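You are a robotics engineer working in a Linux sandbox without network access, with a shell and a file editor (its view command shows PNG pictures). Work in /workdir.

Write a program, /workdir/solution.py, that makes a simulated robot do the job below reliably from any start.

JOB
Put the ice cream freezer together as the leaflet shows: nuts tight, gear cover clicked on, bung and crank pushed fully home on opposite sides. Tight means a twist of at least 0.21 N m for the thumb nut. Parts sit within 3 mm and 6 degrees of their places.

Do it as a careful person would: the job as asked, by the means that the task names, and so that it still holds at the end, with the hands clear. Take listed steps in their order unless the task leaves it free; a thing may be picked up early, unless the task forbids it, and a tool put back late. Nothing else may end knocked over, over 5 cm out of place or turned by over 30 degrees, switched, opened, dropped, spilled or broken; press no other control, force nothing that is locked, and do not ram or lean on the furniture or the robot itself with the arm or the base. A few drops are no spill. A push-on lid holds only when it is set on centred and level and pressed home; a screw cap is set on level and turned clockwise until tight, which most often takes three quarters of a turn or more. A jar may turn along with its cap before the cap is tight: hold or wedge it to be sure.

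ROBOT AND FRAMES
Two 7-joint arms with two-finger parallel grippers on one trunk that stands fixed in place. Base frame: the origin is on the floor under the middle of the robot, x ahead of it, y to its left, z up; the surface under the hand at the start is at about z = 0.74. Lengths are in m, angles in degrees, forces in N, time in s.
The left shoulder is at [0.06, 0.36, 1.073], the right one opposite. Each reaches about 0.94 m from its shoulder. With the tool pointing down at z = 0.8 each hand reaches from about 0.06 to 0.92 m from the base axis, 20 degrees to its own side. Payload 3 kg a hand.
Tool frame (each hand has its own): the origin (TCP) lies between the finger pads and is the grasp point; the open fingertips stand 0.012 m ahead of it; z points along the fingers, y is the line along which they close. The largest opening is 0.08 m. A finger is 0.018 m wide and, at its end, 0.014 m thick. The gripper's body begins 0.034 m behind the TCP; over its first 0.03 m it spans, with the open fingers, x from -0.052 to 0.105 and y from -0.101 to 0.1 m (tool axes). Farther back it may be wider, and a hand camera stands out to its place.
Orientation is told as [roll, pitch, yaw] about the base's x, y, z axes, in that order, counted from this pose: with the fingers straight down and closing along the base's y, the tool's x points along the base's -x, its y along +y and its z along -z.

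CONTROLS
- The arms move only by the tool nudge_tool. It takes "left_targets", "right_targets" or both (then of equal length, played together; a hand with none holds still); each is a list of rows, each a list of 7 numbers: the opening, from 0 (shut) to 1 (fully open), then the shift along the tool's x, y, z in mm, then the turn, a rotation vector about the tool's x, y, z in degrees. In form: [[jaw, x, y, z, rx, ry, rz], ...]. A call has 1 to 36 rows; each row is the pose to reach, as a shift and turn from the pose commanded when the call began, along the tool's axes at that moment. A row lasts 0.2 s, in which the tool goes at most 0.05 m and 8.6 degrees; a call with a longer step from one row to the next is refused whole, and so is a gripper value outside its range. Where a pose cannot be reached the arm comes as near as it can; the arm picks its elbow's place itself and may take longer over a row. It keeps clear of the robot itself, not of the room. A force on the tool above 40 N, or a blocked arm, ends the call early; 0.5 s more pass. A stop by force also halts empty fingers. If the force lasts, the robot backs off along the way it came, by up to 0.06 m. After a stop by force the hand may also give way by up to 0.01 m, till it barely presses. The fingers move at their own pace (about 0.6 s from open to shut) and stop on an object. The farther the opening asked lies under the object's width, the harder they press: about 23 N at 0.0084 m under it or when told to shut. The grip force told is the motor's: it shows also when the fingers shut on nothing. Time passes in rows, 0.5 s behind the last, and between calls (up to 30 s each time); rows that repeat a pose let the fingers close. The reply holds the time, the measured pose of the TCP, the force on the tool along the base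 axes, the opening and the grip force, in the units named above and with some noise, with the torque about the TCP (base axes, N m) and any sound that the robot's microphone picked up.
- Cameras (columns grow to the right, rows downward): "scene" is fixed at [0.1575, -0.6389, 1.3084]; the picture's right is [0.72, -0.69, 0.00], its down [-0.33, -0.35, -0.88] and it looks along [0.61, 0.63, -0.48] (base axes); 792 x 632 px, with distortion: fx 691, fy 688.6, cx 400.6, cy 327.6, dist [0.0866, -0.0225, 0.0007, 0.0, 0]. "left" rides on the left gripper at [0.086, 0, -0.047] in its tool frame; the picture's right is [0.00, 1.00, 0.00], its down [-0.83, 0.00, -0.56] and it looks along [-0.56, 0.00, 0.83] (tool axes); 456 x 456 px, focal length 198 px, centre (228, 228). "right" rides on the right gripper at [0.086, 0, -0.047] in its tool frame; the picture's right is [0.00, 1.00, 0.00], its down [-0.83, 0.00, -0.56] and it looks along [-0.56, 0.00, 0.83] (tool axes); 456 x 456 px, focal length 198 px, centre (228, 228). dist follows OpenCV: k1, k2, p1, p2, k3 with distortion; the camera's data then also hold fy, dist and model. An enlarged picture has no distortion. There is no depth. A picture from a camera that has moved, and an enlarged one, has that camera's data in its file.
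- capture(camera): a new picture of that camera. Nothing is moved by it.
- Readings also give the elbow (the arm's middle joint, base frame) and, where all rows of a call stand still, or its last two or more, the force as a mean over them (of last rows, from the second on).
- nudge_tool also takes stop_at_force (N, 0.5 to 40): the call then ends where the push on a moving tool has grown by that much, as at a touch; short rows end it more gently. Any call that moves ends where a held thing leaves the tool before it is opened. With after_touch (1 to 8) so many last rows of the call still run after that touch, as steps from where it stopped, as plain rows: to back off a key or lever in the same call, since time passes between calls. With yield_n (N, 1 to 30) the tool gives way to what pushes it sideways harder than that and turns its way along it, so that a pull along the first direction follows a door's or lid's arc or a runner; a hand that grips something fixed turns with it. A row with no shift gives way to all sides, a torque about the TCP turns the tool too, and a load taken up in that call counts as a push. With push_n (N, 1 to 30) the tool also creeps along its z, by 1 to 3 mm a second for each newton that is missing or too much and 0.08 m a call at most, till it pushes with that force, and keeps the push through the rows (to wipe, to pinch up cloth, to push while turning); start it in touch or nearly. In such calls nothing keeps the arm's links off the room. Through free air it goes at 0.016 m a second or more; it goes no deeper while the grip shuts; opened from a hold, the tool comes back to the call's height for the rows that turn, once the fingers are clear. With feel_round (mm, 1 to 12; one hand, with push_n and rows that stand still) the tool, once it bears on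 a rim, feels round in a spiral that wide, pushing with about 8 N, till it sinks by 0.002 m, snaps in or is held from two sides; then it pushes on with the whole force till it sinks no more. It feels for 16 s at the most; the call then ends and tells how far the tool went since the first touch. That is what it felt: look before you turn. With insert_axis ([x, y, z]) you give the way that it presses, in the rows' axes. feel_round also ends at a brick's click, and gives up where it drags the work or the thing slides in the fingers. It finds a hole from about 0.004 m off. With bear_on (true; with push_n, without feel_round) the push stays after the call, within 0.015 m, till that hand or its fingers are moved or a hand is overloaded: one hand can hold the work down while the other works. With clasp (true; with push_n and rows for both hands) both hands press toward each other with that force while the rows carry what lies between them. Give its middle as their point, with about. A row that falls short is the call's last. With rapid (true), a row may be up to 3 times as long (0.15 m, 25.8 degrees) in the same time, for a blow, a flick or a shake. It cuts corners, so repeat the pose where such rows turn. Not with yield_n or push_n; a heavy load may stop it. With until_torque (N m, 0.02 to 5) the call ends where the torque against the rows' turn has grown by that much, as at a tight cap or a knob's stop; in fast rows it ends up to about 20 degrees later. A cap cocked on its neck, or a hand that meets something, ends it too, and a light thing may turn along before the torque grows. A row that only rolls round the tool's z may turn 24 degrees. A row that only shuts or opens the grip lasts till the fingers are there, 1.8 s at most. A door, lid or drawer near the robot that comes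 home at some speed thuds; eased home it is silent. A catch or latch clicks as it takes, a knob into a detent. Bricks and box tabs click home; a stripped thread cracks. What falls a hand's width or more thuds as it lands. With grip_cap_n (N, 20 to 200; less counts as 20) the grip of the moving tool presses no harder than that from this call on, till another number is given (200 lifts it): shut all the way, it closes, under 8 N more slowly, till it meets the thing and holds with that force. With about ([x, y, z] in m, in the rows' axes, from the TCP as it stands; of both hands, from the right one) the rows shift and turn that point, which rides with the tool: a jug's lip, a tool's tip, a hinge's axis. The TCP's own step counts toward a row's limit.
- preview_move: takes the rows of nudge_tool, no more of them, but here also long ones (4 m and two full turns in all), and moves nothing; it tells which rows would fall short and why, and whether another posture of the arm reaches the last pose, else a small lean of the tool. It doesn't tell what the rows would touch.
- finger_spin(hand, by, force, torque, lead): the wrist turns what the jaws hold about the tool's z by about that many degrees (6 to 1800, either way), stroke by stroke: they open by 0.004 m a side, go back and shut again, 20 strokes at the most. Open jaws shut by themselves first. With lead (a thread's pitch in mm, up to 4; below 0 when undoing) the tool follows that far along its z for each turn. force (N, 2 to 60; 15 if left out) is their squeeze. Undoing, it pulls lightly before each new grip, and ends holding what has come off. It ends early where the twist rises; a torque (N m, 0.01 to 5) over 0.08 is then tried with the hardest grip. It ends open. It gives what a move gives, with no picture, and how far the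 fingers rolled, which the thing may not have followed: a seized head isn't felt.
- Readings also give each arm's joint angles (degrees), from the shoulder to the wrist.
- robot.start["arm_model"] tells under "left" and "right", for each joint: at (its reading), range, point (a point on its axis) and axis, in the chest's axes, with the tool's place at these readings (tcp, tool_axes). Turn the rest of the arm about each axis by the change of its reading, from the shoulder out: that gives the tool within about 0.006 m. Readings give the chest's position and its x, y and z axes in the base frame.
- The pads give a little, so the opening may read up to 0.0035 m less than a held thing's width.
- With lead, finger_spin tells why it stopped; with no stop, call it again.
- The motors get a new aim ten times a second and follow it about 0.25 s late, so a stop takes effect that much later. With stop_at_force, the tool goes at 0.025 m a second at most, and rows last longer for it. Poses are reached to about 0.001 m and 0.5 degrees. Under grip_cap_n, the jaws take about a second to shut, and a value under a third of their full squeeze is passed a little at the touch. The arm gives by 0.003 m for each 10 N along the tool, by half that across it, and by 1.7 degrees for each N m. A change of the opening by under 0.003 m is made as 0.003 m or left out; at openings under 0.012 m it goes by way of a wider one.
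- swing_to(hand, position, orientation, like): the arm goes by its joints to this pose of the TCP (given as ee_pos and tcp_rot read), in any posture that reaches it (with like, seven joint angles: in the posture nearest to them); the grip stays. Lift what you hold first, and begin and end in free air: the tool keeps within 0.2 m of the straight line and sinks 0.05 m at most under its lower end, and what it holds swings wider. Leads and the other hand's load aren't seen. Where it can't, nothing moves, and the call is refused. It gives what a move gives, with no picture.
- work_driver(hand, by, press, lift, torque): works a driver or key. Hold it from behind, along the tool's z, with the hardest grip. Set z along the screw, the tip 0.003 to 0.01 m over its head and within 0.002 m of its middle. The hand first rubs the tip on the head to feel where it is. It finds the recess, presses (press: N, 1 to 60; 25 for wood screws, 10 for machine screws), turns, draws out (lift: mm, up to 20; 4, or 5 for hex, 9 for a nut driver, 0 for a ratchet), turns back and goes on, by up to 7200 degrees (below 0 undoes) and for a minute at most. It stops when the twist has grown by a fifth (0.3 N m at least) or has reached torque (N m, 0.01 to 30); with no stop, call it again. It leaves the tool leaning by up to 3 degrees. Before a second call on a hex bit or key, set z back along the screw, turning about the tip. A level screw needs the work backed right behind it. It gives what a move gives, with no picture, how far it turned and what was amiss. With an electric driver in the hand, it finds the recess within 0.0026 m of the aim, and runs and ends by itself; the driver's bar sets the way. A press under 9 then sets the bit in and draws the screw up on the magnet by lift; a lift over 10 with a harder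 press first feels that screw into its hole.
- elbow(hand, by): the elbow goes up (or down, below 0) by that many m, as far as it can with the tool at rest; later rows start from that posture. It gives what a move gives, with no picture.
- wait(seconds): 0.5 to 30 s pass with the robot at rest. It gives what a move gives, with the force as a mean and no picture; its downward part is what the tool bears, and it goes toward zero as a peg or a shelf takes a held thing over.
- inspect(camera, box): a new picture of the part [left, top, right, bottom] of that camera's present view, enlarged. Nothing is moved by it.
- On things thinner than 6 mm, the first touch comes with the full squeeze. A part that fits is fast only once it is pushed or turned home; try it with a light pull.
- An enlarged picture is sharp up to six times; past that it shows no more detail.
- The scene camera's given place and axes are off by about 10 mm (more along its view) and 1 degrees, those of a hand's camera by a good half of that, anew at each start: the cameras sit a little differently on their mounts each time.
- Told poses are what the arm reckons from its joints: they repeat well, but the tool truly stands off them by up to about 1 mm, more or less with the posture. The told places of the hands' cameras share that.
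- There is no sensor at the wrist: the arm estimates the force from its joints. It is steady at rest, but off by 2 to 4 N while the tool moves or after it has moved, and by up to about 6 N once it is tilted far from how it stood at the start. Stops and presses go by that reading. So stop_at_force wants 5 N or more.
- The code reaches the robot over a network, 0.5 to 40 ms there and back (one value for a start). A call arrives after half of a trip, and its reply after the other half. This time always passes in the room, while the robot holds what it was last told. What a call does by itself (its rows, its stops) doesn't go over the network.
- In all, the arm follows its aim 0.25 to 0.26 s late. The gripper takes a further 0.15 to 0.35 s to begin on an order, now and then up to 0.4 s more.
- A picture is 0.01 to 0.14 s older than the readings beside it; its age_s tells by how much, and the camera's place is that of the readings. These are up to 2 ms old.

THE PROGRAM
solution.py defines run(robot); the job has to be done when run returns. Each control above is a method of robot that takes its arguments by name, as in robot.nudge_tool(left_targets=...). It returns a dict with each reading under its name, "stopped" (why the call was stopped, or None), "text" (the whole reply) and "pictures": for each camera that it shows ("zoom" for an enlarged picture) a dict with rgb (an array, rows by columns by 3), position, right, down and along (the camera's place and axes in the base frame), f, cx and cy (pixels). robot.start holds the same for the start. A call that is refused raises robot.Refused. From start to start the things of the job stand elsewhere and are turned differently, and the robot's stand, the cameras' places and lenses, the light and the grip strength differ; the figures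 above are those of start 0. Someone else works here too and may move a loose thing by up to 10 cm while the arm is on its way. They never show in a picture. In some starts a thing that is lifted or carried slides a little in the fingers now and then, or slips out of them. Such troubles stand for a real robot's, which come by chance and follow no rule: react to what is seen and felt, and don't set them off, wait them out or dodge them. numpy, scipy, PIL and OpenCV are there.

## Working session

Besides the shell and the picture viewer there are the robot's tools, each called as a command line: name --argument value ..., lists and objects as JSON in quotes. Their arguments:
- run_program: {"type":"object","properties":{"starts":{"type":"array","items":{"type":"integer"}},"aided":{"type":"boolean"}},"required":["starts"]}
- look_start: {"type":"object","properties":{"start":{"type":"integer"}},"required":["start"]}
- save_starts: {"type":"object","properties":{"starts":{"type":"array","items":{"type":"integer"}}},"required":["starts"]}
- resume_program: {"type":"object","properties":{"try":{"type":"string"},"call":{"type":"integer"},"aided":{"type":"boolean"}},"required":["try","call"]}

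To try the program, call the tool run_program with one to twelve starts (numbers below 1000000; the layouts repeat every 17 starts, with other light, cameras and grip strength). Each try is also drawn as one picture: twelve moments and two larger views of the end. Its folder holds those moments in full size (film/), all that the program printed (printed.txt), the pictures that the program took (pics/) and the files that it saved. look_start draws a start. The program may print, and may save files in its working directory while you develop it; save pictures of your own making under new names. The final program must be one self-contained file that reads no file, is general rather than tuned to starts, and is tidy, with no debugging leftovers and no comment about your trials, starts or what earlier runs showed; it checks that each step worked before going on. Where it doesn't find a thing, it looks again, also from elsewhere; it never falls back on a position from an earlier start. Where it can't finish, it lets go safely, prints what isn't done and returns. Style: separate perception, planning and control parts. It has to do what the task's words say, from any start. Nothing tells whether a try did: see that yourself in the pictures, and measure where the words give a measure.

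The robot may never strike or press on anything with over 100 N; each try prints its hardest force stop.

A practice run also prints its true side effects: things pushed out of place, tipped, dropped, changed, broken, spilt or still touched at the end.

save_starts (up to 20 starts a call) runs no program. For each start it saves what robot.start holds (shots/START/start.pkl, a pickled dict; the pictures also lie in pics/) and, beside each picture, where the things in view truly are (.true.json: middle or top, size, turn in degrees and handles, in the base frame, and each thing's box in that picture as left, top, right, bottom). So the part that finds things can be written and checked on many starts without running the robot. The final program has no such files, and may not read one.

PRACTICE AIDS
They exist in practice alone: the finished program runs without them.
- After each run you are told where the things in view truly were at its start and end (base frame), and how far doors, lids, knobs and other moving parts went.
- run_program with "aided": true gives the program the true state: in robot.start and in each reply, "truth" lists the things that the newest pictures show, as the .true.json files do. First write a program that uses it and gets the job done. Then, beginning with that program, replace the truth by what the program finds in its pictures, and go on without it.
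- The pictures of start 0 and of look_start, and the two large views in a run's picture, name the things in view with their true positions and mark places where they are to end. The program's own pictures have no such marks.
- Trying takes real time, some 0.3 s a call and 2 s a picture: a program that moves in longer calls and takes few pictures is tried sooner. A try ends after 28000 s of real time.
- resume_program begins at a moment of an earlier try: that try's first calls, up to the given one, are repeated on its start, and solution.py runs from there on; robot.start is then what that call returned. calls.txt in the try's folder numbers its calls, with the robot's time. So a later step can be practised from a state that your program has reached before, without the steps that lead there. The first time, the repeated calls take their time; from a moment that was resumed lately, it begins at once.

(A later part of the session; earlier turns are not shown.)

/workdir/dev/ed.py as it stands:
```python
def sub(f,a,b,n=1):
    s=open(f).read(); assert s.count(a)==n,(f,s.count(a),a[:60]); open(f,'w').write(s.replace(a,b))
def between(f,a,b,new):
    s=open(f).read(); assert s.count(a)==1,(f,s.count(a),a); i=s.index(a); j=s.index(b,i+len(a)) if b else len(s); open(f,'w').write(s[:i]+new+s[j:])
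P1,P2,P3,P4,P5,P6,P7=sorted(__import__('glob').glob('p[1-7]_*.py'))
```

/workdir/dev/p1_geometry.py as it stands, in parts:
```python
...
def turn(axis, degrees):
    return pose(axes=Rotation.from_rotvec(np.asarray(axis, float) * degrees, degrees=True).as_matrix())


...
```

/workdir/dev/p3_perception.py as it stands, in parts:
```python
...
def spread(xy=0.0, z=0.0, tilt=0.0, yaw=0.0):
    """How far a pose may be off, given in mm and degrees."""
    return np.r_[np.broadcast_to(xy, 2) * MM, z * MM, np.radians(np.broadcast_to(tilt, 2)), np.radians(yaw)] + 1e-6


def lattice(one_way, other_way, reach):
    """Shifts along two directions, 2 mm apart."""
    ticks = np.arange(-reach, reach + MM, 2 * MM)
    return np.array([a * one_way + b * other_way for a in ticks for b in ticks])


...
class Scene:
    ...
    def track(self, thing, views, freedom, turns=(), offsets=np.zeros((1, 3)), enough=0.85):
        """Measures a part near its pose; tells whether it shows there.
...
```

```bash
cd /workdir/dev; export OMP_NUM_THREADS=1; python3 - <<'E'
from ed import *
between(P3,'        """Measures how a part sits between the fingers','        return self.track(thing, views, freedom, turns, lattice(tool',
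'''        """Measures how a part sits between the fingers, where it may have slid or swung; the crank also rolls on its hub."""
        tool, rolls = thing.carrier.pose, (-8, -5, -2.5, 2.5, 5, 8) if thing.kind == "crank" else ()
        turns = [tool @ turn(axis, angle) @ thing.local for axis, angles in ((Y, range(-30, 31, 6)), (X, rolls)) for angle in angles]
        freedom = spread(xy=(1.5, 0.5), z=1.0, tilt=(1.0, 3.0), yaw=0.7 if rolls else 2.0)
''')
E
grep -E 'identify|suspects' ../runs/047_start97/log.txt | cut -c1-150 | head -24; grep -E 'TROUBLE|identify|suspects|grip can' ../runs/045_start90/log.txt | cut -c1-150 | head -14; ls ../runs/045_start90/*.pkl | xargs -n1 basename | head -30 | tr '\n' ' '; ls ../runs/*/views_id* | wc -l; cat ../runs/045_start90/printed.txt | head -5; ls ../runs/045_start90 | grep -v '^v' | head -30 | tr '\n' ' '
```

```text
## [173] suspects can [[876.0, 226.0], [932.0, 62.0]] near [789. 276.]
## [179] identify can [876. 226.] None 
## [186] identify can [932.  62.] None 
## [188] suspects can [[880.0, 222.0]] near [789. 276.]
## [192] suspects can [[884.0, 230.0], [932.0, 70.0]] near [789. 276.]
## [194] suspects can [[888.0, 226.0], [932.0, 86.0]] near [789. 276.]
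## [196] suspects can [[928.0, 94.0], [884.0, 222.0]] near [789. 276.]
## [204] identify can [928.  94.] [853.4 216.3 786.1] rot [99.  89.3 51.6] tumbled
## [212] suspects can [[880.0, 222.0], [936.0, 58.0]] near [853. 216.]
## [216] identify can [880. 222.] None 
## [223] identify can [936.  58.] [840.5 203.  783.7] rot [ -0.9  88.9 -47.1] tumbled
## [233] suspects can [[932.0, 54.0], [880.0, 222.0]] near [841. 203.]
## [241] identify can [932.  54.] [842.2 204.4 783.2] rot [  1.8  88.8 -44.5] tumbled
## [251] suspects can [[880.0, 222.0], [936.0, 54.0]] near [842. 204.]
## [257] identify can [880. 222.] None 
## [262] suspects can [[936.0, 50.0], [880.0, 218.0]] near [842. 204.]
## [265] suspects can [[884.0, 226.0], [936.0, 62.0]] near [842. 204.]
## [268] suspects can [[932.0, 82.0], [892.0, 218.0]] near [842. 204.]
## [271] suspects can [[932.0, 86.0], [888.0, 214.0]] near [842. 204.]
## [279] identify can [932.  86.] [853.  216.4 786.2] rot [ -99.7   89.4 -147.1] tumbled
## [287] suspects can [[880.0, 222.0], [936.0, 58.0]] near [853. 216.]
## [291] identify can [880. 222.] None 
## [298] identify can [936.  58.] [853.1 216.3 786.5] rot [ -83.4   89.5 -130.7] tumbled
## [307] suspects can [[880.0, 222.0], [936.0, 58.0]] near [853. 216.]
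## [142] grip can left [820.3 341.8 874. ] rot [-180.   -0. -165.]
## [154] TROUBLE the load slipped out of the left hand ['insert', 'carry', 'travel', 'follow', 'play']
## [155] TROUBLE the can is not where it should be ['_run_module_as_main', '_run_code', 'recover', 'lose']
## [161] suspects can [] near [801. 252.]
## [163] suspects can [[940.0, 2.0]] near [801. 252.]
## [171] identify can [940.   2.] None 
## [173] suspects can [] near [801. 252.]
## [176] suspects can [] near [801. 252.]
## [179] suspects can [] near [801. 252.]
## [179] TROUBLE the can was not found ['_run_module_as_main', '_run_code', 'fit', 'find_lost', 'search']
## [187] suspects can [] near [801. 252.]
## [189] suspects can [[940.0, 2.0]] near [801. 252.]
## [197] identify can [940.   2.] None 
## [199] suspects can [] near [801. 252.]
ck_bung_20.pkl ck_can_128.pkl ck_can_157.pkl ck_can_181.pkl ck_can_206.pkl ck_can_224.pkl ck_can_242.pkl ck_can_262.pkl ck_can_286.pkl ck_recover_154.pkl ck_recover_179.pkl ck_recover_204.pkl ck_recover_223.pkl ck_recover_241.pkl ck_recover_261.pkl ck_recover_284.pkl ck_recover_301.pkl views_id_171.pkl views_id_197.pkl views_id_278.pkl views_su_161.pkl views_su_163.pkl views_su_173.pkl views_su_176.pkl views_su_179.pkl views_su_187.pkl views_su_189.pkl views_su_199.pkl views_su_202.pkl views_su_204.pkl 110
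154 ['can'] the load slipped out of the left hand
155 ['can'] the can is not where it should be
179 ['can'] the can was not found
204 ['can'] the can was not found
223 ['can'] the can was not found
calls.txt ck_bung_20.pkl ck_can_128.pkl ck_can_157.pkl ck_can_181.pkl ck_can_206.pkl ck_can_224.pkl ck_can_242.pkl ck_can_262.pkl ck_can_286.pkl ck_recover_154.pkl ck_recover_179.pkl ck_recover_204.pkl ck_recover_223.pkl ck_recover_241.pkl ck_recover_261.pkl ck_recover_284.pkl ck_recover_301.pkl film film.png log.txt pics printed.txt solution.py xargs: basename: terminated by signal 13
```

View /workdir/runs/045_start90/film.png

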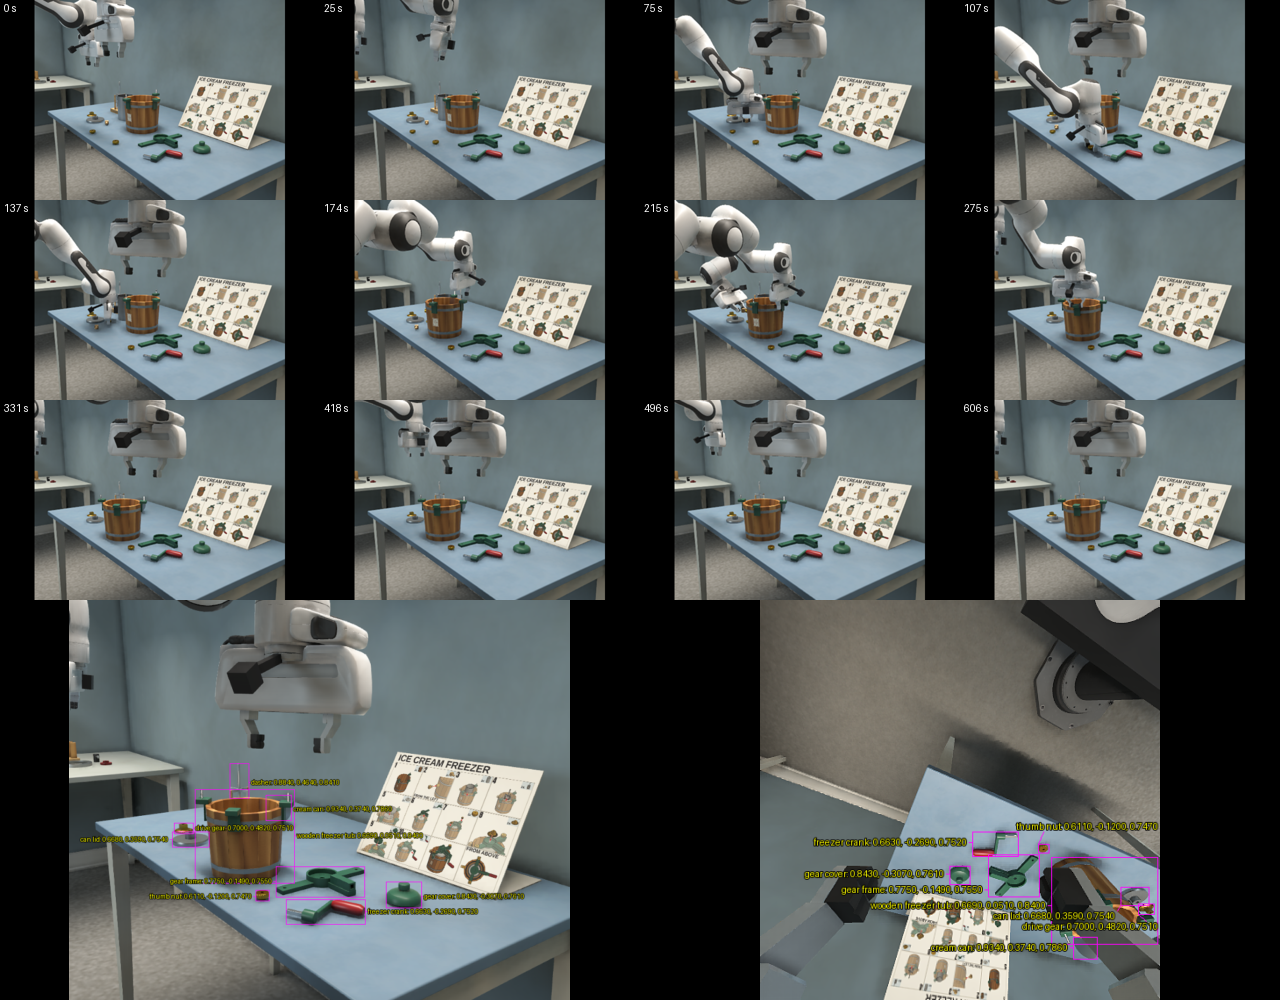

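```bash
cd /workdir/dev; ls; wc -l p[0-9]_*.py; ls ../runs | tail -20
```

```text
M0.pkl
base0.py
build.py
d1.py
d2.py
d3.py
d4.py
e1.py
e2.py
e3.py
e4.py
ed.py
g1.py
g2.py
g3.py
g4.py
g5.py
harness.py
lg.sh
load.py
m1.pkl
m1.py
m2.py
m3.py
m4.py
m5.py
m6.py
m7.py
m8.py
meas.py
mock.py
mock2.py
mont.py
off.py
old
p1_geometry.py
p2_parts.py
p3_perception.py
p4_planning.py
p5_control.py
p6_job.py
p7_assembly.py
replay.py
shapes_par.py
sv.py
sv2.py
t1.py
t10.py
t11.py
t12.py
t13.py
t14.py
t15.py
t16.py
t17.py
t18.py
t19.py
t2.py
t20.py
t21.py
t3.py
t4.py
t5.py
t6.py
t7.py
t8.py
t9.py
tn.py
vm.py
vw.py
x.py
y.py
   240 p1_geometry.py
   219 p2_parts.py
   716 p3_perception.py
   477 p4_planning.py
   134 p5_control.py
   316 p6_job.py
   512 p7_assembly.py
  2614 total
045_start86
045_start87
045_start88
045_start89
045_start90
045_start91
045_start92
046_start81
047_start100
047_start101
047_start102
047_start103
047_start104
047_start93
047_start94
047_start95
047_start96
047_start97
047_start98
047_start99
```

```bash
cd /workdir/dev; cat p1_*.py p2_*.py
```

```text
import contextlib
import functools
import itertools
from dataclasses import dataclass, field, replace

import cv2
import numpy as np
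from scipy.spatial import cKDTree
from scipy.spatial.transform import Rotation

# ----------------------------------------------------------------------------
# Geometry: poses are 4 x 4 matrices, lengths are in m, angles in degrees
# ----------------------------------------------------------------------------

MM = 0.001
X, Y, Z = np.eye(3)


def unit(v):
    v = np.asarray(v, float)
    return v / (np.linalg.norm(v, axis=-1, keepdims=True) + 1e-12)


def pose(position=(0, 0, 0), axes=None):
    T = np.eye(4)
    T[:3, 3] = position
    if axes is not None:
        T[:3, :3] = axes
    return T


def shift(x=0.0, y=0.0, z=0.0):
    return pose((x, y, z))


def turn(axis, degrees):
    return pose(axes=Rotation.from_rotvec(np.asarray(axis, float) * degrees, degrees=True).as_matrix())


def twist(v):
    """Pose made of a shift and a rotation vector (radians)."""
    return pose(v[:3], Rotation.from_rotvec(v[3:]).as_matrix())


def inverse(T):
    return pose(-T[:3, :3].T @ T[:3, 3], T[:3, :3].T)


def apply(T, points):
    return np.asarray(points, float) @ T[:3, :3].T + T[:3, 3]


def moved(T, offset):
    """The pose shifted along the base axes."""
    return pose(offset) @ T


def rotation_of(T):
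    return Rotation.from_matrix(T[:3, :3]).as_rotvec(degrees=True)


def heading(T):
    return float(np.degrees(np.arctan2(T[1, 0], T[0, 0])))


def lean(T):
    return float(np.degrees(np.arccos(np.clip(T[2, 2], -1, 1))))


def wrap(degrees, period=360.0):
    return (degrees + period / 2) % period - period / 2


def apart(A, B):
    """Distance and angle between two poses."""
    D = inverse(A) @ B
    return float(np.linalg.norm(D[:3, 3])), float(np.linalg.norm(rotation_of(D)))


def between(A, B, share):
    D = inverse(A) @ B
    return A @ twist(share * np.r_[D[:3, 3], np.radians(rotation_of(D))])


def flat(x, y, z, yaw=0.0):
    return shift(x, y, z) @ turn(Z, yaw)


ALONG_X = turn(Y, 90)


class Shape:
    """A part as solids (boxes and bodies of revolution) and as the edges that show in pictures.

    All measures given to it are in mm.
    """

    def __init__(self):
        self.boxes, self.lathes = [], []
        self.points, self.tangents, self.outlines = [], [], []

    def box(self, low, high, colour, frame=None):
        frame = np.eye(4) if frame is None else frame
        self.boxes.append((frame, np.array(low) * MM, np.array(high) * MM, colour))

    def lathe(self, profile, colour, frame=None):
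        """The profile lists (radius, height) and runs out along the bottom, up, and back in."""
        frame = np.eye(4) if frame is None else frame
        self.lathes.append((frame, np.array(profile, float) * MM, colour))

    def _edge(self, points, tangents, frame):
        frame = np.eye(4) if frame is None else frame
        self.points.append(apply(frame, points * MM))
        self.tangents.append(tangents @ frame[:3, :3].T)

    def ring(self, radius, height, count, frame=None):
        a = (np.arange(count) + 0.5) * 2 * np.pi / count
        c, s = np.cos(a), np.sin(a)
        self._edge(np.c_[radius * c, radius * s, np.full(count, height)], np.c_[-s, c, 0 * a], frame)

    def line(self, a, b, count, frame=None):
        a, b = np.array(a, float), np.array(b, float)
        share = (np.arange(count)[:, None] + 1.0) / (count + 1.0)
        self._edge(a + share * (b - a), np.tile(unit(b - a), (count, 1)), frame)

    def loop(self, corners, count, frame=None):
        for a, b in zip(corners, list(corners[1:]) + [corners[0]]):
            self.line(a, b, count, frame)

    def outline(self, low, high, count, frame=None):
        """The two contour lines of a cone between two (radius, height) pairs."""
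        frame = np.eye(4) if frame is None else frame
        self.outlines.append((frame, np.array(low) * MM, np.array(high) * MM, count))

    def edges(self, eye):
        """Points and tangents of all edges as seen from the eye (in the part's frame)."""
        points, tangents = list(self.points), list(self.tangents)
        for frame, (r0, z0), (r1, z1), count in self.outlines:
            e = apply(inverse(frame), eye)
            radius_at_eye = r0 + (r1 - r0) * (e[2] - z0) / (z1 - z0)
            if abs(radius_at_eye) >= np.hypot(e[0], e[1]):
                continue
            half = np.arccos(radius_at_eye / np.hypot(e[0], e[1]))
            share = (np.arange(count)[:, None] + 1.0) / (count + 1.0)
            for a in np.arctan2(e[1], e[0]) + np.array([half, -half]):
                ends = apply(frame, [[r * np.cos(a), r * np.sin(a), z] for r, z in ((r0, z0), (r1, z1))])
                points.append(ends[0] + share * (ends[1] - ends[0]))
                tangents.append(np.tile(unit(ends[1] - ends[0]), (count, 1)))
        return np.vstack(points), np.vstack(tangents)

    def hides(self, points, eye, slack=1.5 * MM):
        """Which of the points this shape hides from the eye."""
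        hidden = np.zeros(len(points), bool)
        length = np.linalg.norm(eye - points, axis=1)
        centre, radius = self.ball()
        if np.linalg.norm(np.cross(centre - points, unit(eye - points)), axis=1).min() > radius:
            return hidden
        for frame, low, high, _ in self.boxes:
            back = inverse(frame)
            o = apply(back, points)
            d = unit(apply(back, eye) - o) + 1e-9
            t0, t1 = (low + 0.2 * MM - o) / d, (high - 0.2 * MM - o) / d
            enter, leave = np.minimum(t0, t1).max(1), np.maximum(t0, t1).min(1)
            hidden |= (enter < leave) & (leave > slack) & (enter < length)
        for frame, profile, _ in self.lathes:
            back = inverse(frame)
            o = apply(back, points)
            d = unit(apply(back, eye) - o) + 1e-9
            for (r0, z0), (r1, z1) in zip(profile[:-1], profile[1:]):
                if abs(z1 - z0) < 1e-6:
                    t = (z0 - o[:, 2]) / d[:, 2]
                    r = np.hypot(o[:, 0] + t * d[:, 0], o[:, 1] + t * d[:, 1])
                    hidden |= (t > slack) & (t < length) & (r > min(r0, r1)) & (r < max(r0, r1))
                    continue
                slope = (r1 - r0) / (z1 - z0)
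                r = r0 + slope * (o[:, 2] - z0)
                a = d[:, 0] ** 2 + d[:, 1] ** 2 - (slope * d[:, 2]) ** 2 + 1e-12
                b = o[:, 0] * d[:, 0] + o[:, 1] * d[:, 1] - r * slope * d[:, 2]
                root = b * b - a * (o[:, 0] ** 2 + o[:, 1] ** 2 - r * r)
                for sign in (-1, 1):
                    t = (-b + sign * np.sqrt(np.maximum(root, 0))) / a
                    z = o[:, 2] + t * d[:, 2]
                    hidden |= (root > 1e-7) & (t > slack) & (t < length) & (z > min(z0, z1)) & (z < max(z0, z1))
        return hidden

    @functools.cache
    def hulls(self):
        """For each solid, points that span it."""
        found = [apply(frame, list(itertools.product(*zip(low, high)))) for frame, low, high, _ in self.boxes]
        for frame, profile, _ in self.lathes:
            found.append(apply(frame, [(r * np.cos(a), r * np.sin(a), z)
                                       for r, z in profile for a in np.arange(16) * np.pi / 8]))
        return found

    @functools.cache
    def ball(self):
        """Middle and radius of a ball round the shape."""
        points = np.vstack(self.hulls())
        centre = (points.min(0) + points.max(0)) / 2
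        return centre, float(np.linalg.norm(points - centre, axis=1).max())

    @functools.cache
    def skin(self, spacing=4 * MM):
        """Points on the surface, with their normals and colours."""
        points, normals, colours = [], [], []

        def add(frame, p, n, colour):
            points.append(apply(frame, p))
            normals.append(np.broadcast_to(n, p.shape) @ frame[:3, :3].T)
            colours.extend([colour] * len(p))

        def ticks(a, b):
            count = max(1, int(np.ceil(abs(b - a) / spacing)))
            return a + (b - a) * (np.arange(count) + 0.5) / count

        for frame, low, high, colour in self.boxes:
            for k, (side, sign) in itertools.product(range(3), ((low, -1), (high, 1))):
                axes = [[side[k]] if i == k else ticks(low[i], high[i]) for i in range(3)]
                add(frame, np.array(list(itertools.product(*axes))), sign * np.eye(3)[k], colour)
        for frame, profile, colour in self.lathes:
            for a, b in zip(profile[:-1], profile[1:]):
                along, length = unit(b - a), np.linalg.norm(b - a)
                for r, z in a + ticks(0, length)[:, None] * along:
                    w = ticks(0, 2 * np.pi * max(r, 3 * MM)) / max(r, 3 * MM)
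                    c, s = np.cos(w), np.sin(w)
                    add(frame, np.c_[r * c, r * s, 0 * w + z], np.c_[along[1] * c, along[1] * s, 0 * w - along[0]], colour)
        return np.vstack(points), np.vstack(normals), np.array(colours)

    def distance(self, points):
        """Distance from the points to the shape's boxes and solid cylinders; 0 inside them."""
        best = np.full(len(points), np.inf)
        for frame, low, high, _ in self.boxes:
            p = apply(inverse(frame), points)
            best = np.minimum(best, np.linalg.norm(np.maximum(np.maximum(low - p, p - high), 0), axis=1))
        for frame, profile, _ in self.lathes:
            p = apply(inverse(frame), points)
            out = np.maximum(np.hypot(p[:, 0], p[:, 1]) - profile[:, 0].max(), 0)
            up = np.maximum(np.maximum(profile[:, 1].min() - p[:, 2], p[:, 2] - profile[:, 1].max()), 0)
            best = np.minimum(best, np.hypot(out, up))
        return best


# ----------------------------------------------------------------------------
# The parts, each in its own frame: z up from its foot, x toward the crank side
# ----------------------------------------------------------------------------

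STUD_SPAN, STUD_TOP, LUG_TOP, RIM_TOP = 104.0, 199.0, 177.0, 165.0
SPOUT_END, SPOUT_HEIGHT = 110.0, 105.0
SOCKET_END, SOCKET_HEIGHT, FRAME_PLATE = 106.0, 21.0, 10.0


def square(half, z):
    return [(half, half, z), (-half, half, z), (-half, -half, z), (half, -half, z)]


def tub_shape():
    s = Shape()
    s.lathe([(0, 0), (79, 0), (90.5, RIM_TOP), (79.5, RIM_TOP), (68, 14), (0, 14)], "wood")
    corners = np.radians(11.25 + 22.5 * np.arange(16))
    for radius, z, count in ((91.8, RIM_TOP - 0.2, 4), (79.9, RIM_TOP - 0.2, 4), (81.3, 0, 2)):
        s.loop([(radius * np.cos(a), radius * np.sin(a), z) for a in corners], count)
    for angle in (90, -90, 0):
        lug = turn(Z, angle)
        s.box((84, -14, RIM_TOP), (116, 14, LUG_TOP), "green", lug)
        s.box((88, -10, 130), (99, 10, RIM_TOP), "green", lug)
        s.loop([(84.2, -13.7, 176.8), (115.8, -13.7, 176.8), (115.8, 13.7, 176.8), (84.2, 13.7, 176.8)], 5, lug)
    spout = shift(z=SPOUT_HEIGHT * MM) @ turn(Y, -90)
    s.lathe([(10.9, 85), (10.9, SPOUT_END), (6, SPOUT_END), (6, 85)], "brass", spout)
    s.outline((10.9, 90), (10.9, SPOUT_END), 8, spout)
    s.ring(10.9, SPOUT_END, 24, spout)
    s.ring(7.7, SPOUT_END, 16, spout)
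    s.lathe([(58, 14), (58, 32), (55, 32), (47, 14)], "mirror")
    s.ring(58.3, 32, 24)
    s.ring(54.9, 32, 24)
    return s


@functools.cache
def lugs_shape():
    """The lugs on the tub's rim."""
    s = Shape()
    for angle in (90, -90, 0):
        s.box((84, -14, 130), (116, 14, LUG_TOP), "green", turn(Z, angle))
    return s


def stud_shape():
    s = Shape()
    s.lathe([(3, LUG_TOP), (3, STUD_TOP - 1), (2.2, STUD_TOP), (0, STUD_TOP)], "mirror")
    s.outline((2.9, LUG_TOP + 1), (2.9, STUD_TOP - 1), 20)
    s.ring(2.2, STUD_TOP, 16)
    return s


def bung_shape():
    s = Shape()
    peg = shift(z=10 * MM) @ ALONG_X
    s.box((-18, -10, 0), (0, 10, 20), "wood")
    s.lathe([(6, 0), (6, 16), (4.3, 18.8), (0, 18.8)], "wood", peg)
    s.outline((6, 0), (6, 16), 8, peg)
    s.ring(4.3, 18.8, 14, peg)
    for j in (9.4, -9.4):
        for k in (9.4, -9.4):
            s.line((-18, j, 10 + k), (0, j, 10 + k), 5)
        for x in (-17.6, -0.6):
            s.line((x, j, 0), (x, j, 20), 5)
            s.line((x, -10, 10 + j), (x, 10, 10 + j), 5)
    return s


def can_shape():
    s = Shape()
    s.lathe([(0, 0), (46, 0), (46, 140), (44.4, 140)], "mirror")
    s.lathe([(44.4, 140), (44.4, 3), (0, 3)], "dark")
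    s.ring(44.4, 140, 64)
    s.ring(46, 140, 32)
    s.outline((46, 5), (46, 140), 12)
    return s


def dasher_shape():
    s = Shape()
    s.lathe([(0, 0), (4.5, 0), (4.5, 170), (0, 170)], "mirror")
    s.box((-3.45, -3.45, 170), (3.45, 3.45, 194), "mirror")
    s.outline((4.5, 115), (4.5, 170), 12)
    for a, b in zip(square(3.45, 170), square(3.45, 192)):
        s.line(a, b, 6)
    s.loop(square(3.45, 192), 3)
    s.loop(square(1.5, 194), 2)
    for angle in (0, 90, 180, 270):
        wing, wooden = turn(Z, angle), angle % 180 == 90
        half = 2.5 if wooden else 1.6
        s.box((33, -half, 22), (40.5, half, 111), "wood" if wooden else "mirror", wing)
        for z in (22, 63, 104):
            s.box((4, -1.6, z), (33, 1.6, z + 7), "mirror", wing)
        for j in (1, -1):
            s.line((6, j * 1.6, 111), (33, j * 1.6, 111), 6, wing)
            s.line((40.5, j * half, 24), (40.5, j * half, 111), 10, wing)
    return s


def block_shape():
    s = Shape()
    s.box((-45, -45, 0), (45, 45, 21), "wood")
    s.loop(square(45, 21), 14)
    s.loop(square(45, 0), 8)
    return s


def lid_shape():
    s = Shape()
    underside = [(5.3, 13.7), (11, 8), (46.6, 8), (48.5, 0), (50.6, 0)]
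    s.lathe([*underside, (51, 10), (49.2, 12), (15, 12), (15, 28), (5.3, 28), underside[0]], "steel")
    for radius, z, count in ((49.2, 12, 56), (15, 28, 24), (15, 12, 24), (5.3, 28, 24), (11, 8, 24), (48.5, 0, 32), (50.6, 0, 32)):
        s.ring(radius, z, count)
    s.outline((15, 12), (15, 28), 4)
    return s


def frame_shape():
    s = Shape()
    plate, end, top = FRAME_PLATE, SOCKET_END, 30
    s.lathe([(5.6, 0), (37, 0), (37, 21.2), (32.9, 21.2), (32.9, plate), (5.6, plate), (5.6, 0)], "green")
    for radius, z, count in ((37, 21.2, 40), (32.9, 21.2, 40), (32.9, plate, 30), (5.6, plate, 20), (37, 0, 30)):
        s.ring(radius, z, count)
    for k in (1, -1):
        s.box((-14, min(k * 35, k * 118), 0), (14, max(k * 35, k * 118), plate), "green")
        for z in (0, plate):
            s.line((-14, k * 118, z), (14, k * 118, z), 6)
            for j in (14, -14):
                s.line((j, k * 38, z), (j, k * 118, z), 12)
        s.ring(3.6, plate, 14, shift(y=k * STUD_SPAN * MM))
        s.line((40.4, k * 9, top), (end, k * 9, top), 12)
        s.line((38, k * 11, 0), (end, k * 11, 0), 12)
        s.line((end, k * 9, plate), (end, k * 9, top), 5)
    s.loop([(end, j, SOCKET_HEIGHT + k) for j, k, _ in square(6, 0)], 4)
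    s.box((36, -11, 0), (end, 11, top - 2), "green")
    s.box((40.4, -9, 12), (end, 9, top), "green")
    for x in (40.4, end):
        s.line((x, -9, top), (x, 9, top), 6)
    return s


def nut_shape():
    s = Shape()
    s.lathe([(3.2, 0), (8.1, 0), (8.1, 5), (12.9, 5), (13.7, 6), (13.7, 14), (13, 15), (3.2, 15), (3.2, 0)], "brass")
    for radius, z, count in ((13.1, 15, 32), (3.2, 15, 24), (12.9, 5, 24), (8.1, 5, 16), (8.1, 0, 16), (3.9, 0, 16)):
        s.ring(radius, z, count)
    return s


def gear_shape():
    s = Shape()
    s.lathe([(0, 2), (4.4, 2), (5.9, 0), (28.5, 0), (28.5, 2), (19.2, 6.6), (0, 6.6)], "brass")
    s.box((-9.6, -9.6, 6), (9.6, 9.6, 22), "brass")
    s.loop(square(9.6, 22), 7)
    s.loop(square(3.85, 22), 6)
    s.loop(square(3.85, 2), 4)
    for radius, z, count in ((19.2, 6.6, 24), (28, 1.5, 24), (25.9, 0, 24), (5.9, 0, 16)):
        s.ring(radius, z, count)
    for a, b in zip(square(9.6, 8), square(9.6, 22)):
        s.line(a, b, 4)
    return s


def cover_shape():
    s = Shape()
    dome = [(37.1, 3.5), (36.4, 13.5), (30.3, 19.9), (12, 28.9), (12.1, 40)]
    s.lathe([(0, 0), (32, 0), (32, 3.5), *dome, (10.3, 41.5), (0, 41.5)], "green")
    for low, high, count in zip(dome, dome[1:], (40, 12, 32, 20)):
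        s.outline(low, high, 4)
        s.ring(*low, count)
    s.ring(10.7, 41, 16)
    return s


def crank_shape():
    """The shank points along -x from the hub's face and the arm hangs along -z."""
    s = Shape()
    s.box((-38, -4, -4), (0, 4, 4), "mirror")
    for j in (4, -4):
        s.line((-38, j, -4), (-38, j, 4), 3)
        s.line((-38, -4, j), (-38, 4, j), 3)
        for k in (4, -4):
            s.line((-38, j, k), (0, j, k), 8)
    s.lathe([(0, 0), (12, 0), (12, 26), (0, 26)], "green", ALONG_X)
    s.outline((12, 1), (12, 25), 6, ALONG_X)
    s.ring(11.7, 0.8, 20, ALONG_X)
    s.ring(11.7, 25.7, 20, ALONG_X)
    s.box((19.6, -6.8, -80), (25.1, 6.8, -10), "green")
    for x, y in itertools.product((19.6, 25.1), (6.8, -6.8)):
        s.line((x, y, -14), (x, y, -60), 8)
    handle = shift(z=-72 * MM) @ ALONG_X
    profile = [(0, 25), (7, 25), (12, 35), (12, 87.5), (7.3, 95.1), (0, 95.1)]
    s.lathe(profile, "red", handle)
    for a, b, count in zip(profile[1:4], profile[2:5], (3, 12, 3)):
        s.outline(a, b, count, handle)
    s.ring(7.3, 95.1, 14, handle)
    return s


@functools.cache
def hand_shape(gap, whole=True):
    """A hand in its tool frame, with the fingers this far apart."""
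    s = Shape()
    half = gap / MM / 2
    for side in (turn(Z, 0), turn(Z, 180)):
        s.box((-9, half, -8), (9, half + 14, 12), "finger", side)
        s.box((-10, half + 4, -20), (10, half + 21, -8), "finger", side)
        s.box((-11, half + 4, -34), (11, half + 27, -20), "finger", side)
    s.box((-22, -103, -110), (22, 104, -34), "body")
    if whole:
        s.box((-32, -80, -108), (32, 80, -44), "body")
        s.box((-53, -25, -81), (-30, 25, -42), "body")
        s.box((72, -15, -83), (112, 15, -46), "body")
        s.box((25, -6, -98), (80, 6, -70), "body")
        s.box((-32, -95, -152), (32, 100, -108), "body")
        s.lathe([(0, -290), (47, -290), (47, -105), (0, -105)], "body")
    return s
```

```bash
cd /workdir/dev; sed -n 1,380p p3_*.py
```

```text
# ----------------------------------------------------------------------------
# Perception: finds the parts in the hand cameras' pictures by colour and edges
# ----------------------------------------------------------------------------

SIDES = ("left", "right")
TABLE = 0.74
TABLE_FRONT, FARTHEST, GRID_STEP = 0.52, 0.965, 4 * MM
TABLE_GRID = np.moveaxis(np.mgrid[TABLE_FRONT:1.1:GRID_STEP, -0.53:0.73:GRID_STEP], 0, -1)
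CAMERA = pose((0.086, 0, -0.047), np.c_[Y, unit((-0.827, 0, -0.562)), unit((-0.562, 0, 0.827))])
CAMERA_SIZE, CAMERA_FOCAL = 456, 198.0
MOUNT_SPREAD = np.array([5 * MM] * 3 + [0.01] * 3)
ARM_SPREAD = 0.4 * MM
CHANCE = 0.3
COLOURS = ("wood", "brass", "green", "red", "steel", "dark")


def spread(xy=0.0, z=0.0, tilt=0.0, yaw=0.0):
    """How far a pose may be off, given in mm and degrees."""
    return np.r_[np.broadcast_to(xy, 2) * MM, z * MM, np.radians(np.broadcast_to(tilt, 2)), np.radians(yaw)] + 1e-6


def lattice(one_way, other_way, reach):
    """Shifts along two directions, 2 mm apart."""
    ticks = np.arange(-reach, reach + MM, 2 * MM)
    return np.array([a * one_way + b * other_way for a in ticks for b in ticks])


def ramp(value, low, high):
    return np.clip((value - low) / (high - low), 0, 1)


def summits(evidence, count, least, spacing):
    """The places of the table's grid with the most evidence, at least that far apart."""
    found = []
    while len(found) < count and evidence.max() > least:
        found.append(TABLE_GRID[np.unravel_index(evidence.argmax(), evidence.shape)])
        evidence = evidence * (np.linalg.norm(TABLE_GRID - found[-1], axis=2) >= spacing)
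    return found


@dataclass(eq=False)
class Thing:
    """A part and what is known of its place. It rests on its carrier: the table, a hand or a part.

    It looks the same after a turn by its period (0: any turn). Its mark is a patch of plain colour
    to search for. It usually lies in its rest; after a fall it may lie turned by one of its tumbles.
    The edges of a landmark help to place its carrier.
    """

    name: str
    shape: Shape
    period: float = 0
    mark: tuple = (0, 0, 0)
    mark_radius: float = 0
    mark_colour: str = ""
    tumbles: tuple = ()
    rest: np.ndarray = field(default_factory=pose)
    landmark: bool = False
    carrier: object = None
    local: np.ndarray = None

    @property
    def known(self):
        return self.local is not None and getattr(self.carrier, "known", True)

    @property
    def pose(self):
        return self.local if self.carrier is None else self.carrier.pose @ self.local

    @property
    def position(self):
        return self.pose[:3, 3]

    @property
    def spot(self):
        """Where its mark is."""
        return apply(self.pose, np.array(self.mark) * MM)

    @property
    def outline(self):
        return apply(self.pose, np.vstack(self.shape.hulls()))

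    @property
    def yaw(self):
        return heading(self.pose @ inverse(self.rest))

    @property
    def rests(self):
        corners = np.vstack(self.shape.hulls())
        return [self.rest] + [moved(turned, -apply(turned, corners)[:, 2].min() * Z) for turned in self.tumbles]

    @property
    def tumbled(self):
        """Whether it lies loose, but not in its usual rest on the table."""
        base = self.pose @ inverse(self.rest)
        return self.carrier is None and (lean(base) > 4 or abs(base[2, 3] - TABLE) > 3 * MM)

    @property
    def holder(self):
        """The side of the hand that holds it, if any."""
        return getattr(self.carrier, "side", None)

    @property
    def kind(self):
        return self.name.split()[-1]

    def put(self, where, carrier=None):
        self.carrier = carrier
        self.local = where if carrier is None else inverse(carrier.pose) @ where

    def lying(self, x, y, yaw, rest=None):
        """Its pose on the table, with its mark at x, y."""
        rest = self.rest if rest is None else rest
        mark = apply(rest, np.array(self.mark) * MM)
        return flat(x, y, TABLE, yaw) @ shift(-mark[0], -mark[1]) @ rest


def make_things():
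    def tipped(*angles, spins=(0,)):
        return tuple(turn(Y, angle) @ turn(Z, spin) for angle in angles for spin in spins)

    things = [
        Thing("tub", tub_shape(), 360, (0, 0, 120), 70, "wood"),
        Thing("frame", frame_shape(), 360, (0, 0, 12), 34, "green", tipped(176)),
        Thing("cover", cover_shape(), 0, (0, 0, 22), 30, "green", tipped(128, 180)),
        Thing("crank", crank_shape(), 360, (60, 0, -72), 12, "red", (turn(X, -90),), shift(z=12 * MM) @ turn(X, 90)),
        Thing("block", block_shape(), 90, (0, 0, 21), 42, "wood"),
        Thing("dasher", dasher_shape(), 180, (0, 0, 66), 30, "wood", tipped(90, spins=range(0, 180, 30)), shift(z=4 * MM)),
        Thing("can", can_shape(), 0, (0, 0, 140), 40, "dark", tipped(90)),
        Thing("lid", lid_shape(), 0, (0, 0, 12), 46, "steel", tipped(155, 180)),
        Thing("gear", gear_shape(), 90, (0, 0, 8), 26, "brass", tipped(133, spins=(0, 45)) + tipped(180)),
        Thing("bung", bung_shape(), 360, (-4, 0, 16), 11, "wood", tipped(-90)),
        Thing("first nut", nut_shape(), 0, (0, 0, 13), 12, "brass", tipped(90, 180)),
        Thing("second nut", nut_shape(), 0, (0, 0, 13), 12, "brass", tipped(90, 180)),
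    ]
    for name, side in (("first stud", 1), ("second stud", -1)):
        things.append(Thing(name, stud_shape(), landmark=True, carrier=things[0], local=shift(y=side * STUD_SPAN * MM)))
    return {thing.name: thing for thing in things}


@dataclass(eq=False)
class Stance:
    """Where the hands stood for some pictures, and how far the camera's arm was truly off."""

    side: str
    tools: dict
    gaps: dict
    offset: np.ndarray = field(default_factory=lambda: np.zeros(3))


class View:
    """One picture, with its colour and edge maps."""

    def __init__(self, picture, stance):
        self.stance, self.side = stance, stance.side
        self.rgb = np.asarray(picture["rgb"])
        axes = Rotation.from_matrix(np.c_[picture["right"], picture["down"], picture["along"]]).as_matrix()
        self.told = pose(picture["position"], axes)
        self.focal, self.centre = picture["f"], np.array([picture["cx"], picture["cy"]]) - 0.5
        self.size = np.array(self.rgb.shape[1::-1])
        self.image = cv2.GaussianBlur(16 * np.sqrt(self.rgb.astype(np.float32) + 4), (0, 0), 0.8)
        self.noise = float(np.median(np.linalg.norm(self.image[::3, 2::3] - self.image[::3, :-2:3], axis=2))) / 2
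        self.table_colour = None
        self._colours, self._edges, self._reduced = None, None, {}

    def reduced(self, factor):
        """The same picture with fewer pixels."""
        if factor <= 1:
            return self
        if factor not in self._reduced:
            size = self.size // factor
            rgb = cv2.resize(self.rgb[:size[1] * factor, :size[0] * factor], size, interpolation=cv2.INTER_AREA)
            cx, cy = (self.centre + 0.5) / factor
            right, down, along, position = self.told[:3].T
            view = View(dict(rgb=rgb, right=right, down=down, along=along, position=position,
                             f=self.focal / factor, cx=cx, cy=cy), self.stance)
            view.table_colour, view.noise = self.table_colour, self.noise
            self._reduced[factor] = view
        return self._reduced[factor]

    def logs(self):
        """Red against green, blue against green, and brightness."""
        v = np.log(cv2.GaussianBlur(self.rgb.astype(np.float32), (0, 0), 0.7) + 6)
        return np.dstack([v[..., 0] - v[..., 1], v[..., 2] - v[..., 1], v.max(2)])

    def colour(self, name):
        if self._colours is None:
            logs = self.logs()
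            a, b = logs[..., 0] - self.table_colour[0], logs[..., 1] - self.table_colour[1]
            bare = (abs(a) < 0.04) & (abs(b) < 0.04)
            light = logs[..., 2] - (np.median(logs[..., 2][bare]) if bare.mean() > 0.05 else self.table_colour[2])
            red = ramp(a + b, 0.3, 0.55)
            grey = ramp(a - b, 0.04, 0.1) * (1 - ramp(a - b, 0.3, 0.45)) * ramp(a, -0.04, 0.0)
            maps = {
                "wood": ramp(a, 0.08, 0.16) * ramp(-b, 0.1, 0.2) * (1 - ramp(-a - b, 0.25, 0.45)) * (1 - red),
                "brass": ramp(a, -0.02, 0.06) * ramp(-b, 0.15, 0.3) * ramp(-a - b, 0.08, 0.22),
                "green": ramp(-a, 0.02, 0.12) * ramp(-b, 0.05, 0.13),
                "red": red,
                "steel": grey * ramp(light, -0.45, -0.15),
                "dark": grey * ramp(-light, 0.1, 0.45),
            }
            maps["brass"] = np.maximum(maps["brass"], 0.5 * ramp(self.rgb[..., :2].min(2), 235, 250))
            self._colours = {key: (255 * value).astype(np.uint8) for key, value in maps.items()}
        return self._colours[name]

    def edge_maps(self):
        """How strong an edge runs near each pixel, for eight directions of its normal."""
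        if self._edges is None:
            gx, gy = (cv2.Sobel(self.image, cv2.CV_32F, i, 1 - i, scale=1 / 8) for i in (1, 0))
            xx, xy, yy = (gx * gx).sum(2), (gx * gy).sum(2), (gy * gy).sum(2)
            angles = np.arange(8) * np.pi / 8
            along = [np.sqrt(np.maximum(c * c * xx + 2 * c * s * xy + s * s * yy, 0))
                     for c, s in zip(np.cos(angles), np.sin(angles))]
            maps = [np.sqrt(ramp(along[k] - along[k - 4], 1.5 * self.noise, 1.5 * self.noise + 14)) for k in range(8)]
            self._edges = np.array([cv2.GaussianBlur(255 * m, (0, 0), 1.2) for m in maps]).astype(np.uint8)
        return self._edges

    def pixels(self, local):
        return local[..., :2] / np.maximum(local[..., 2:], 1e-3) * self.focal + self.centre

    def inside(self, uv, margin=3):
        return ((uv >= margin) & (uv < self.size - 1 - margin)).all(-1)

    def lookup(self, uv):
        at = np.clip(np.rint(uv), 0, self.size - 1).astype(int)
        return at[..., 1], at[..., 0]


@dataclass
class Edges:
    """The edges of one part as measured in one picture."""

    thing: Thing
    view: View
    points: np.ndarray
    pixels: np.ndarray
    normals: np.ndarray
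    found: np.ndarray
    scale: float


class Scene:
    """What is known of all parts and of the cameras' true places on the hands."""

    def __init__(self):
        self.things = make_things()
        self.mounts = {side: np.zeros(6) for side in SIDES}
        self.table_colours = {}

    def __getitem__(self, name):
        return self.things[name]

    def known(self, but=()):
        return [thing for thing in self.things.values() if thing.known and thing not in but]

    def pieces(self, thing):
        """The part and what it carries, each with its pose in the part's frame."""
        carried = {other: other.local for other in self.things.values() if other.carrier is thing}
        return {thing: np.eye(4), **carried}

    def view(self, picture, stance):
        view = View(picture, stance)
        if view.side not in self.table_colours:
            grid = np.mgrid[0.55:0.9:0.005, -0.5:0.7:0.005].reshape(2, -1).T
            uv = self.project(view, np.c_[grid, np.full(len(grid), TABLE)])
            samples = view.logs()[view.lookup(uv[view.inside(uv) & (uv[:, 1] < 0.6 * view.size[1])])]
            self.table_colours[view.side] = np.median(samples, axis=0)
        view.table_colour = self.table_colours[view.side]
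        return view

    def camera(self, view):
        return moved(view.told @ twist(self.mounts[view.side]), view.stance.offset)

    def project(self, view, points):
        return view.pixels(apply(inverse(self.camera(view)), points))

    def tool(self, view, side):
        tool = view.stance.tools[side]
        return moved(tool, view.stance.offset) if side == view.side else tool

    def pose_in(self, view, thing):
        return self.tool(view, thing.holder) @ thing.local if thing.holder else thing.pose

    def solids(self, view, but=()):
        found = [(thing.shape, self.pose_in(view, thing)) for thing in self.known(but)]
        for side in SIDES:
            found.append((hand_shape(round(view.stance.gaps[side], 3), side != view.side), self.tool(view, side)))
        return found

    def visible(self, view, thing, where, points):
        """Which of the part's points show in the picture when it stands there."""
        eye, world = self.camera(view)[:3, 3], apply(where, points)
        seen = view.inside(self.project(view, world))
        pieces = self.pieces(thing)
        for shape, at in [(piece.shape, where @ local) for piece, local in pieces.items()] + self.solids(view, pieces):
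            if seen.any():
                back = inverse(at)
                seen[seen] = ~shape.hides(apply(back, world[seen]), apply(back, eye))
        return seen

    def edge_points(self, view, thing, where):
        eye, found = self.camera(view)[:3, 3], []
        for piece, local in self.pieces(thing).items():
            if piece is thing or piece.landmark:
                points, tangents = piece.shape.edges(apply(inverse(where @ local), eye))
                found.append((apply(local, points), tangents @ local[:3, :3].T))
        points, tangents = map(np.vstack, zip(*found))
        seen = self.visible(view, thing, where, points)
        return points[seen], tangents[seen]

    def face_points(self, view, thing, where):
        points, normals, colours = thing.shape.skin()
        toward = unit(apply(inverse(where), self.camera(view)[:3, 3]) - points)
        facing = np.random.RandomState(0).permutation(np.flatnonzero((toward * normals).sum(1) > 0.3))
        chosen = np.concatenate([facing[colours[facing] == name][:150] for name in COLOURS])
        chosen = chosen[self.visible(view, thing, where, points[chosen])]
        return points[chosen], colours[chosen]

    def normals(self, view, where, points, tangents):
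        uv = self.project(view, apply(where, points))
        along = unit(self.project(view, apply(where, points + 0.1 * MM * tangents)) - uv)
        return uv, np.c_[-along[:, 1], along[:, 0]]

    def scale(self, view, point):
        """Pixels to the metre at that point."""
        return view.focal / max(apply(inverse(self.camera(view)), point)[2], 0.02)

    # Searching

    def uncovered(self, view, thing):
        """Where in the picture no other part and no hand is."""
        free = np.ones(view.rgb.shape[:2], np.uint8)
        for shape, at in self.solids(view, but=[thing]):
            for corners in shape.hulls():
                local = apply(inverse(self.camera(view)) @ at, corners)
                if (local[:, 2] > 0.01).sum() > 2:
                    cv2.fillConvexPoly(free, cv2.convexHull(view.pixels(local[local[:, 2] > 0.01]).astype(np.int32)), 0)
        return free

    def table_map(self, thing, views, height, cue):
        """The mean of a cue from the pictures at each point of the table's grid, at that height."""
        points = np.dstack([TABLE_GRID, np.full(TABLE_GRID.shape[:2], TABLE + height)])
        total = weight = 0.0
        for view in views:
            uv, free = self.project(view, points), self.uncovered(view, thing)
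            usable = view.inside(uv) * free[view.lookup(uv)]
            total, weight = total + usable * cue(view, free)[view.lookup(uv)], weight + usable
        return total / (weight + 0.3)

    def seeds(self, thing, views, count):
        """The places on the table that best show the colour of the part's mark."""
        height, radius = apply(thing.rest, np.array(thing.mark) * MM)[2], thing.mark_radius * MM / GRID_STEP
        colour = self.table_map(thing, views, height, lambda view, _: view.colour(thing.mark_colour) / 255)
        blob = cv2.GaussianBlur(colour, (0, 0), 0.6 * radius) - 0.5 * cv2.GaussianBlur(colour, (0, 0), 1.6 * radius)
        return summits(blob * (TABLE_GRID[..., 0] < FARTHEST), count, 0.03, max(thing.mark_radius, 18) * MM)

    def suspects(self, thing, views, near):
        """The places where a lost part is likeliest to lie: there crisp edges run all ways that no other part explains."""
        def corners(view, free):
            crisp = ramp(view.edge_maps() / 255, 0.6, 0.85) * cv2.erode(free, np.ones((9, 9), np.uint8))
            near_by = np.array([cv2.GaussianBlur(edges, (0, 0), 0.4 * thing.mark_radius) for edges in crisp])
            return np.minimum(near_by[:4], near_by[4:]).mean(0)

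        radius = thing.mark_radius * MM
        evidence = self.table_map(thing, views, radius / 2, corners) * (TABLE_GRID[..., 0] < FARTHEST)
        evidence = cv2.GaussianBlur(evidence, (0, 0), 0.8 * radius / GRID_STEP, borderType=cv2.BORDER_CONSTANT)
        nearness = 1 / (1 + (np.linalg.norm(TABLE_GRID - near, axis=2) / 0.3) ** 2)
        return summits(evidence * nearness, 2, 0.003, thing.shape.ball()[1] + 0.02)

    def match(self, thing, views, where, offsets):
        """How well edges and colours fit the part there, for each of the shifts."""
        total, weight = np.zeros(len(offsets)), 0.0
        for view in views:
            view = view.reduced(round(self.scale(view, apply(where, thing.shape.ball()[0])) / 900))
            points, tangents = self.edge_points(view, thing, where)
            if len(points) < 12:
                continue
            normals = self.normals(view, where, points, tangents)[1]
```

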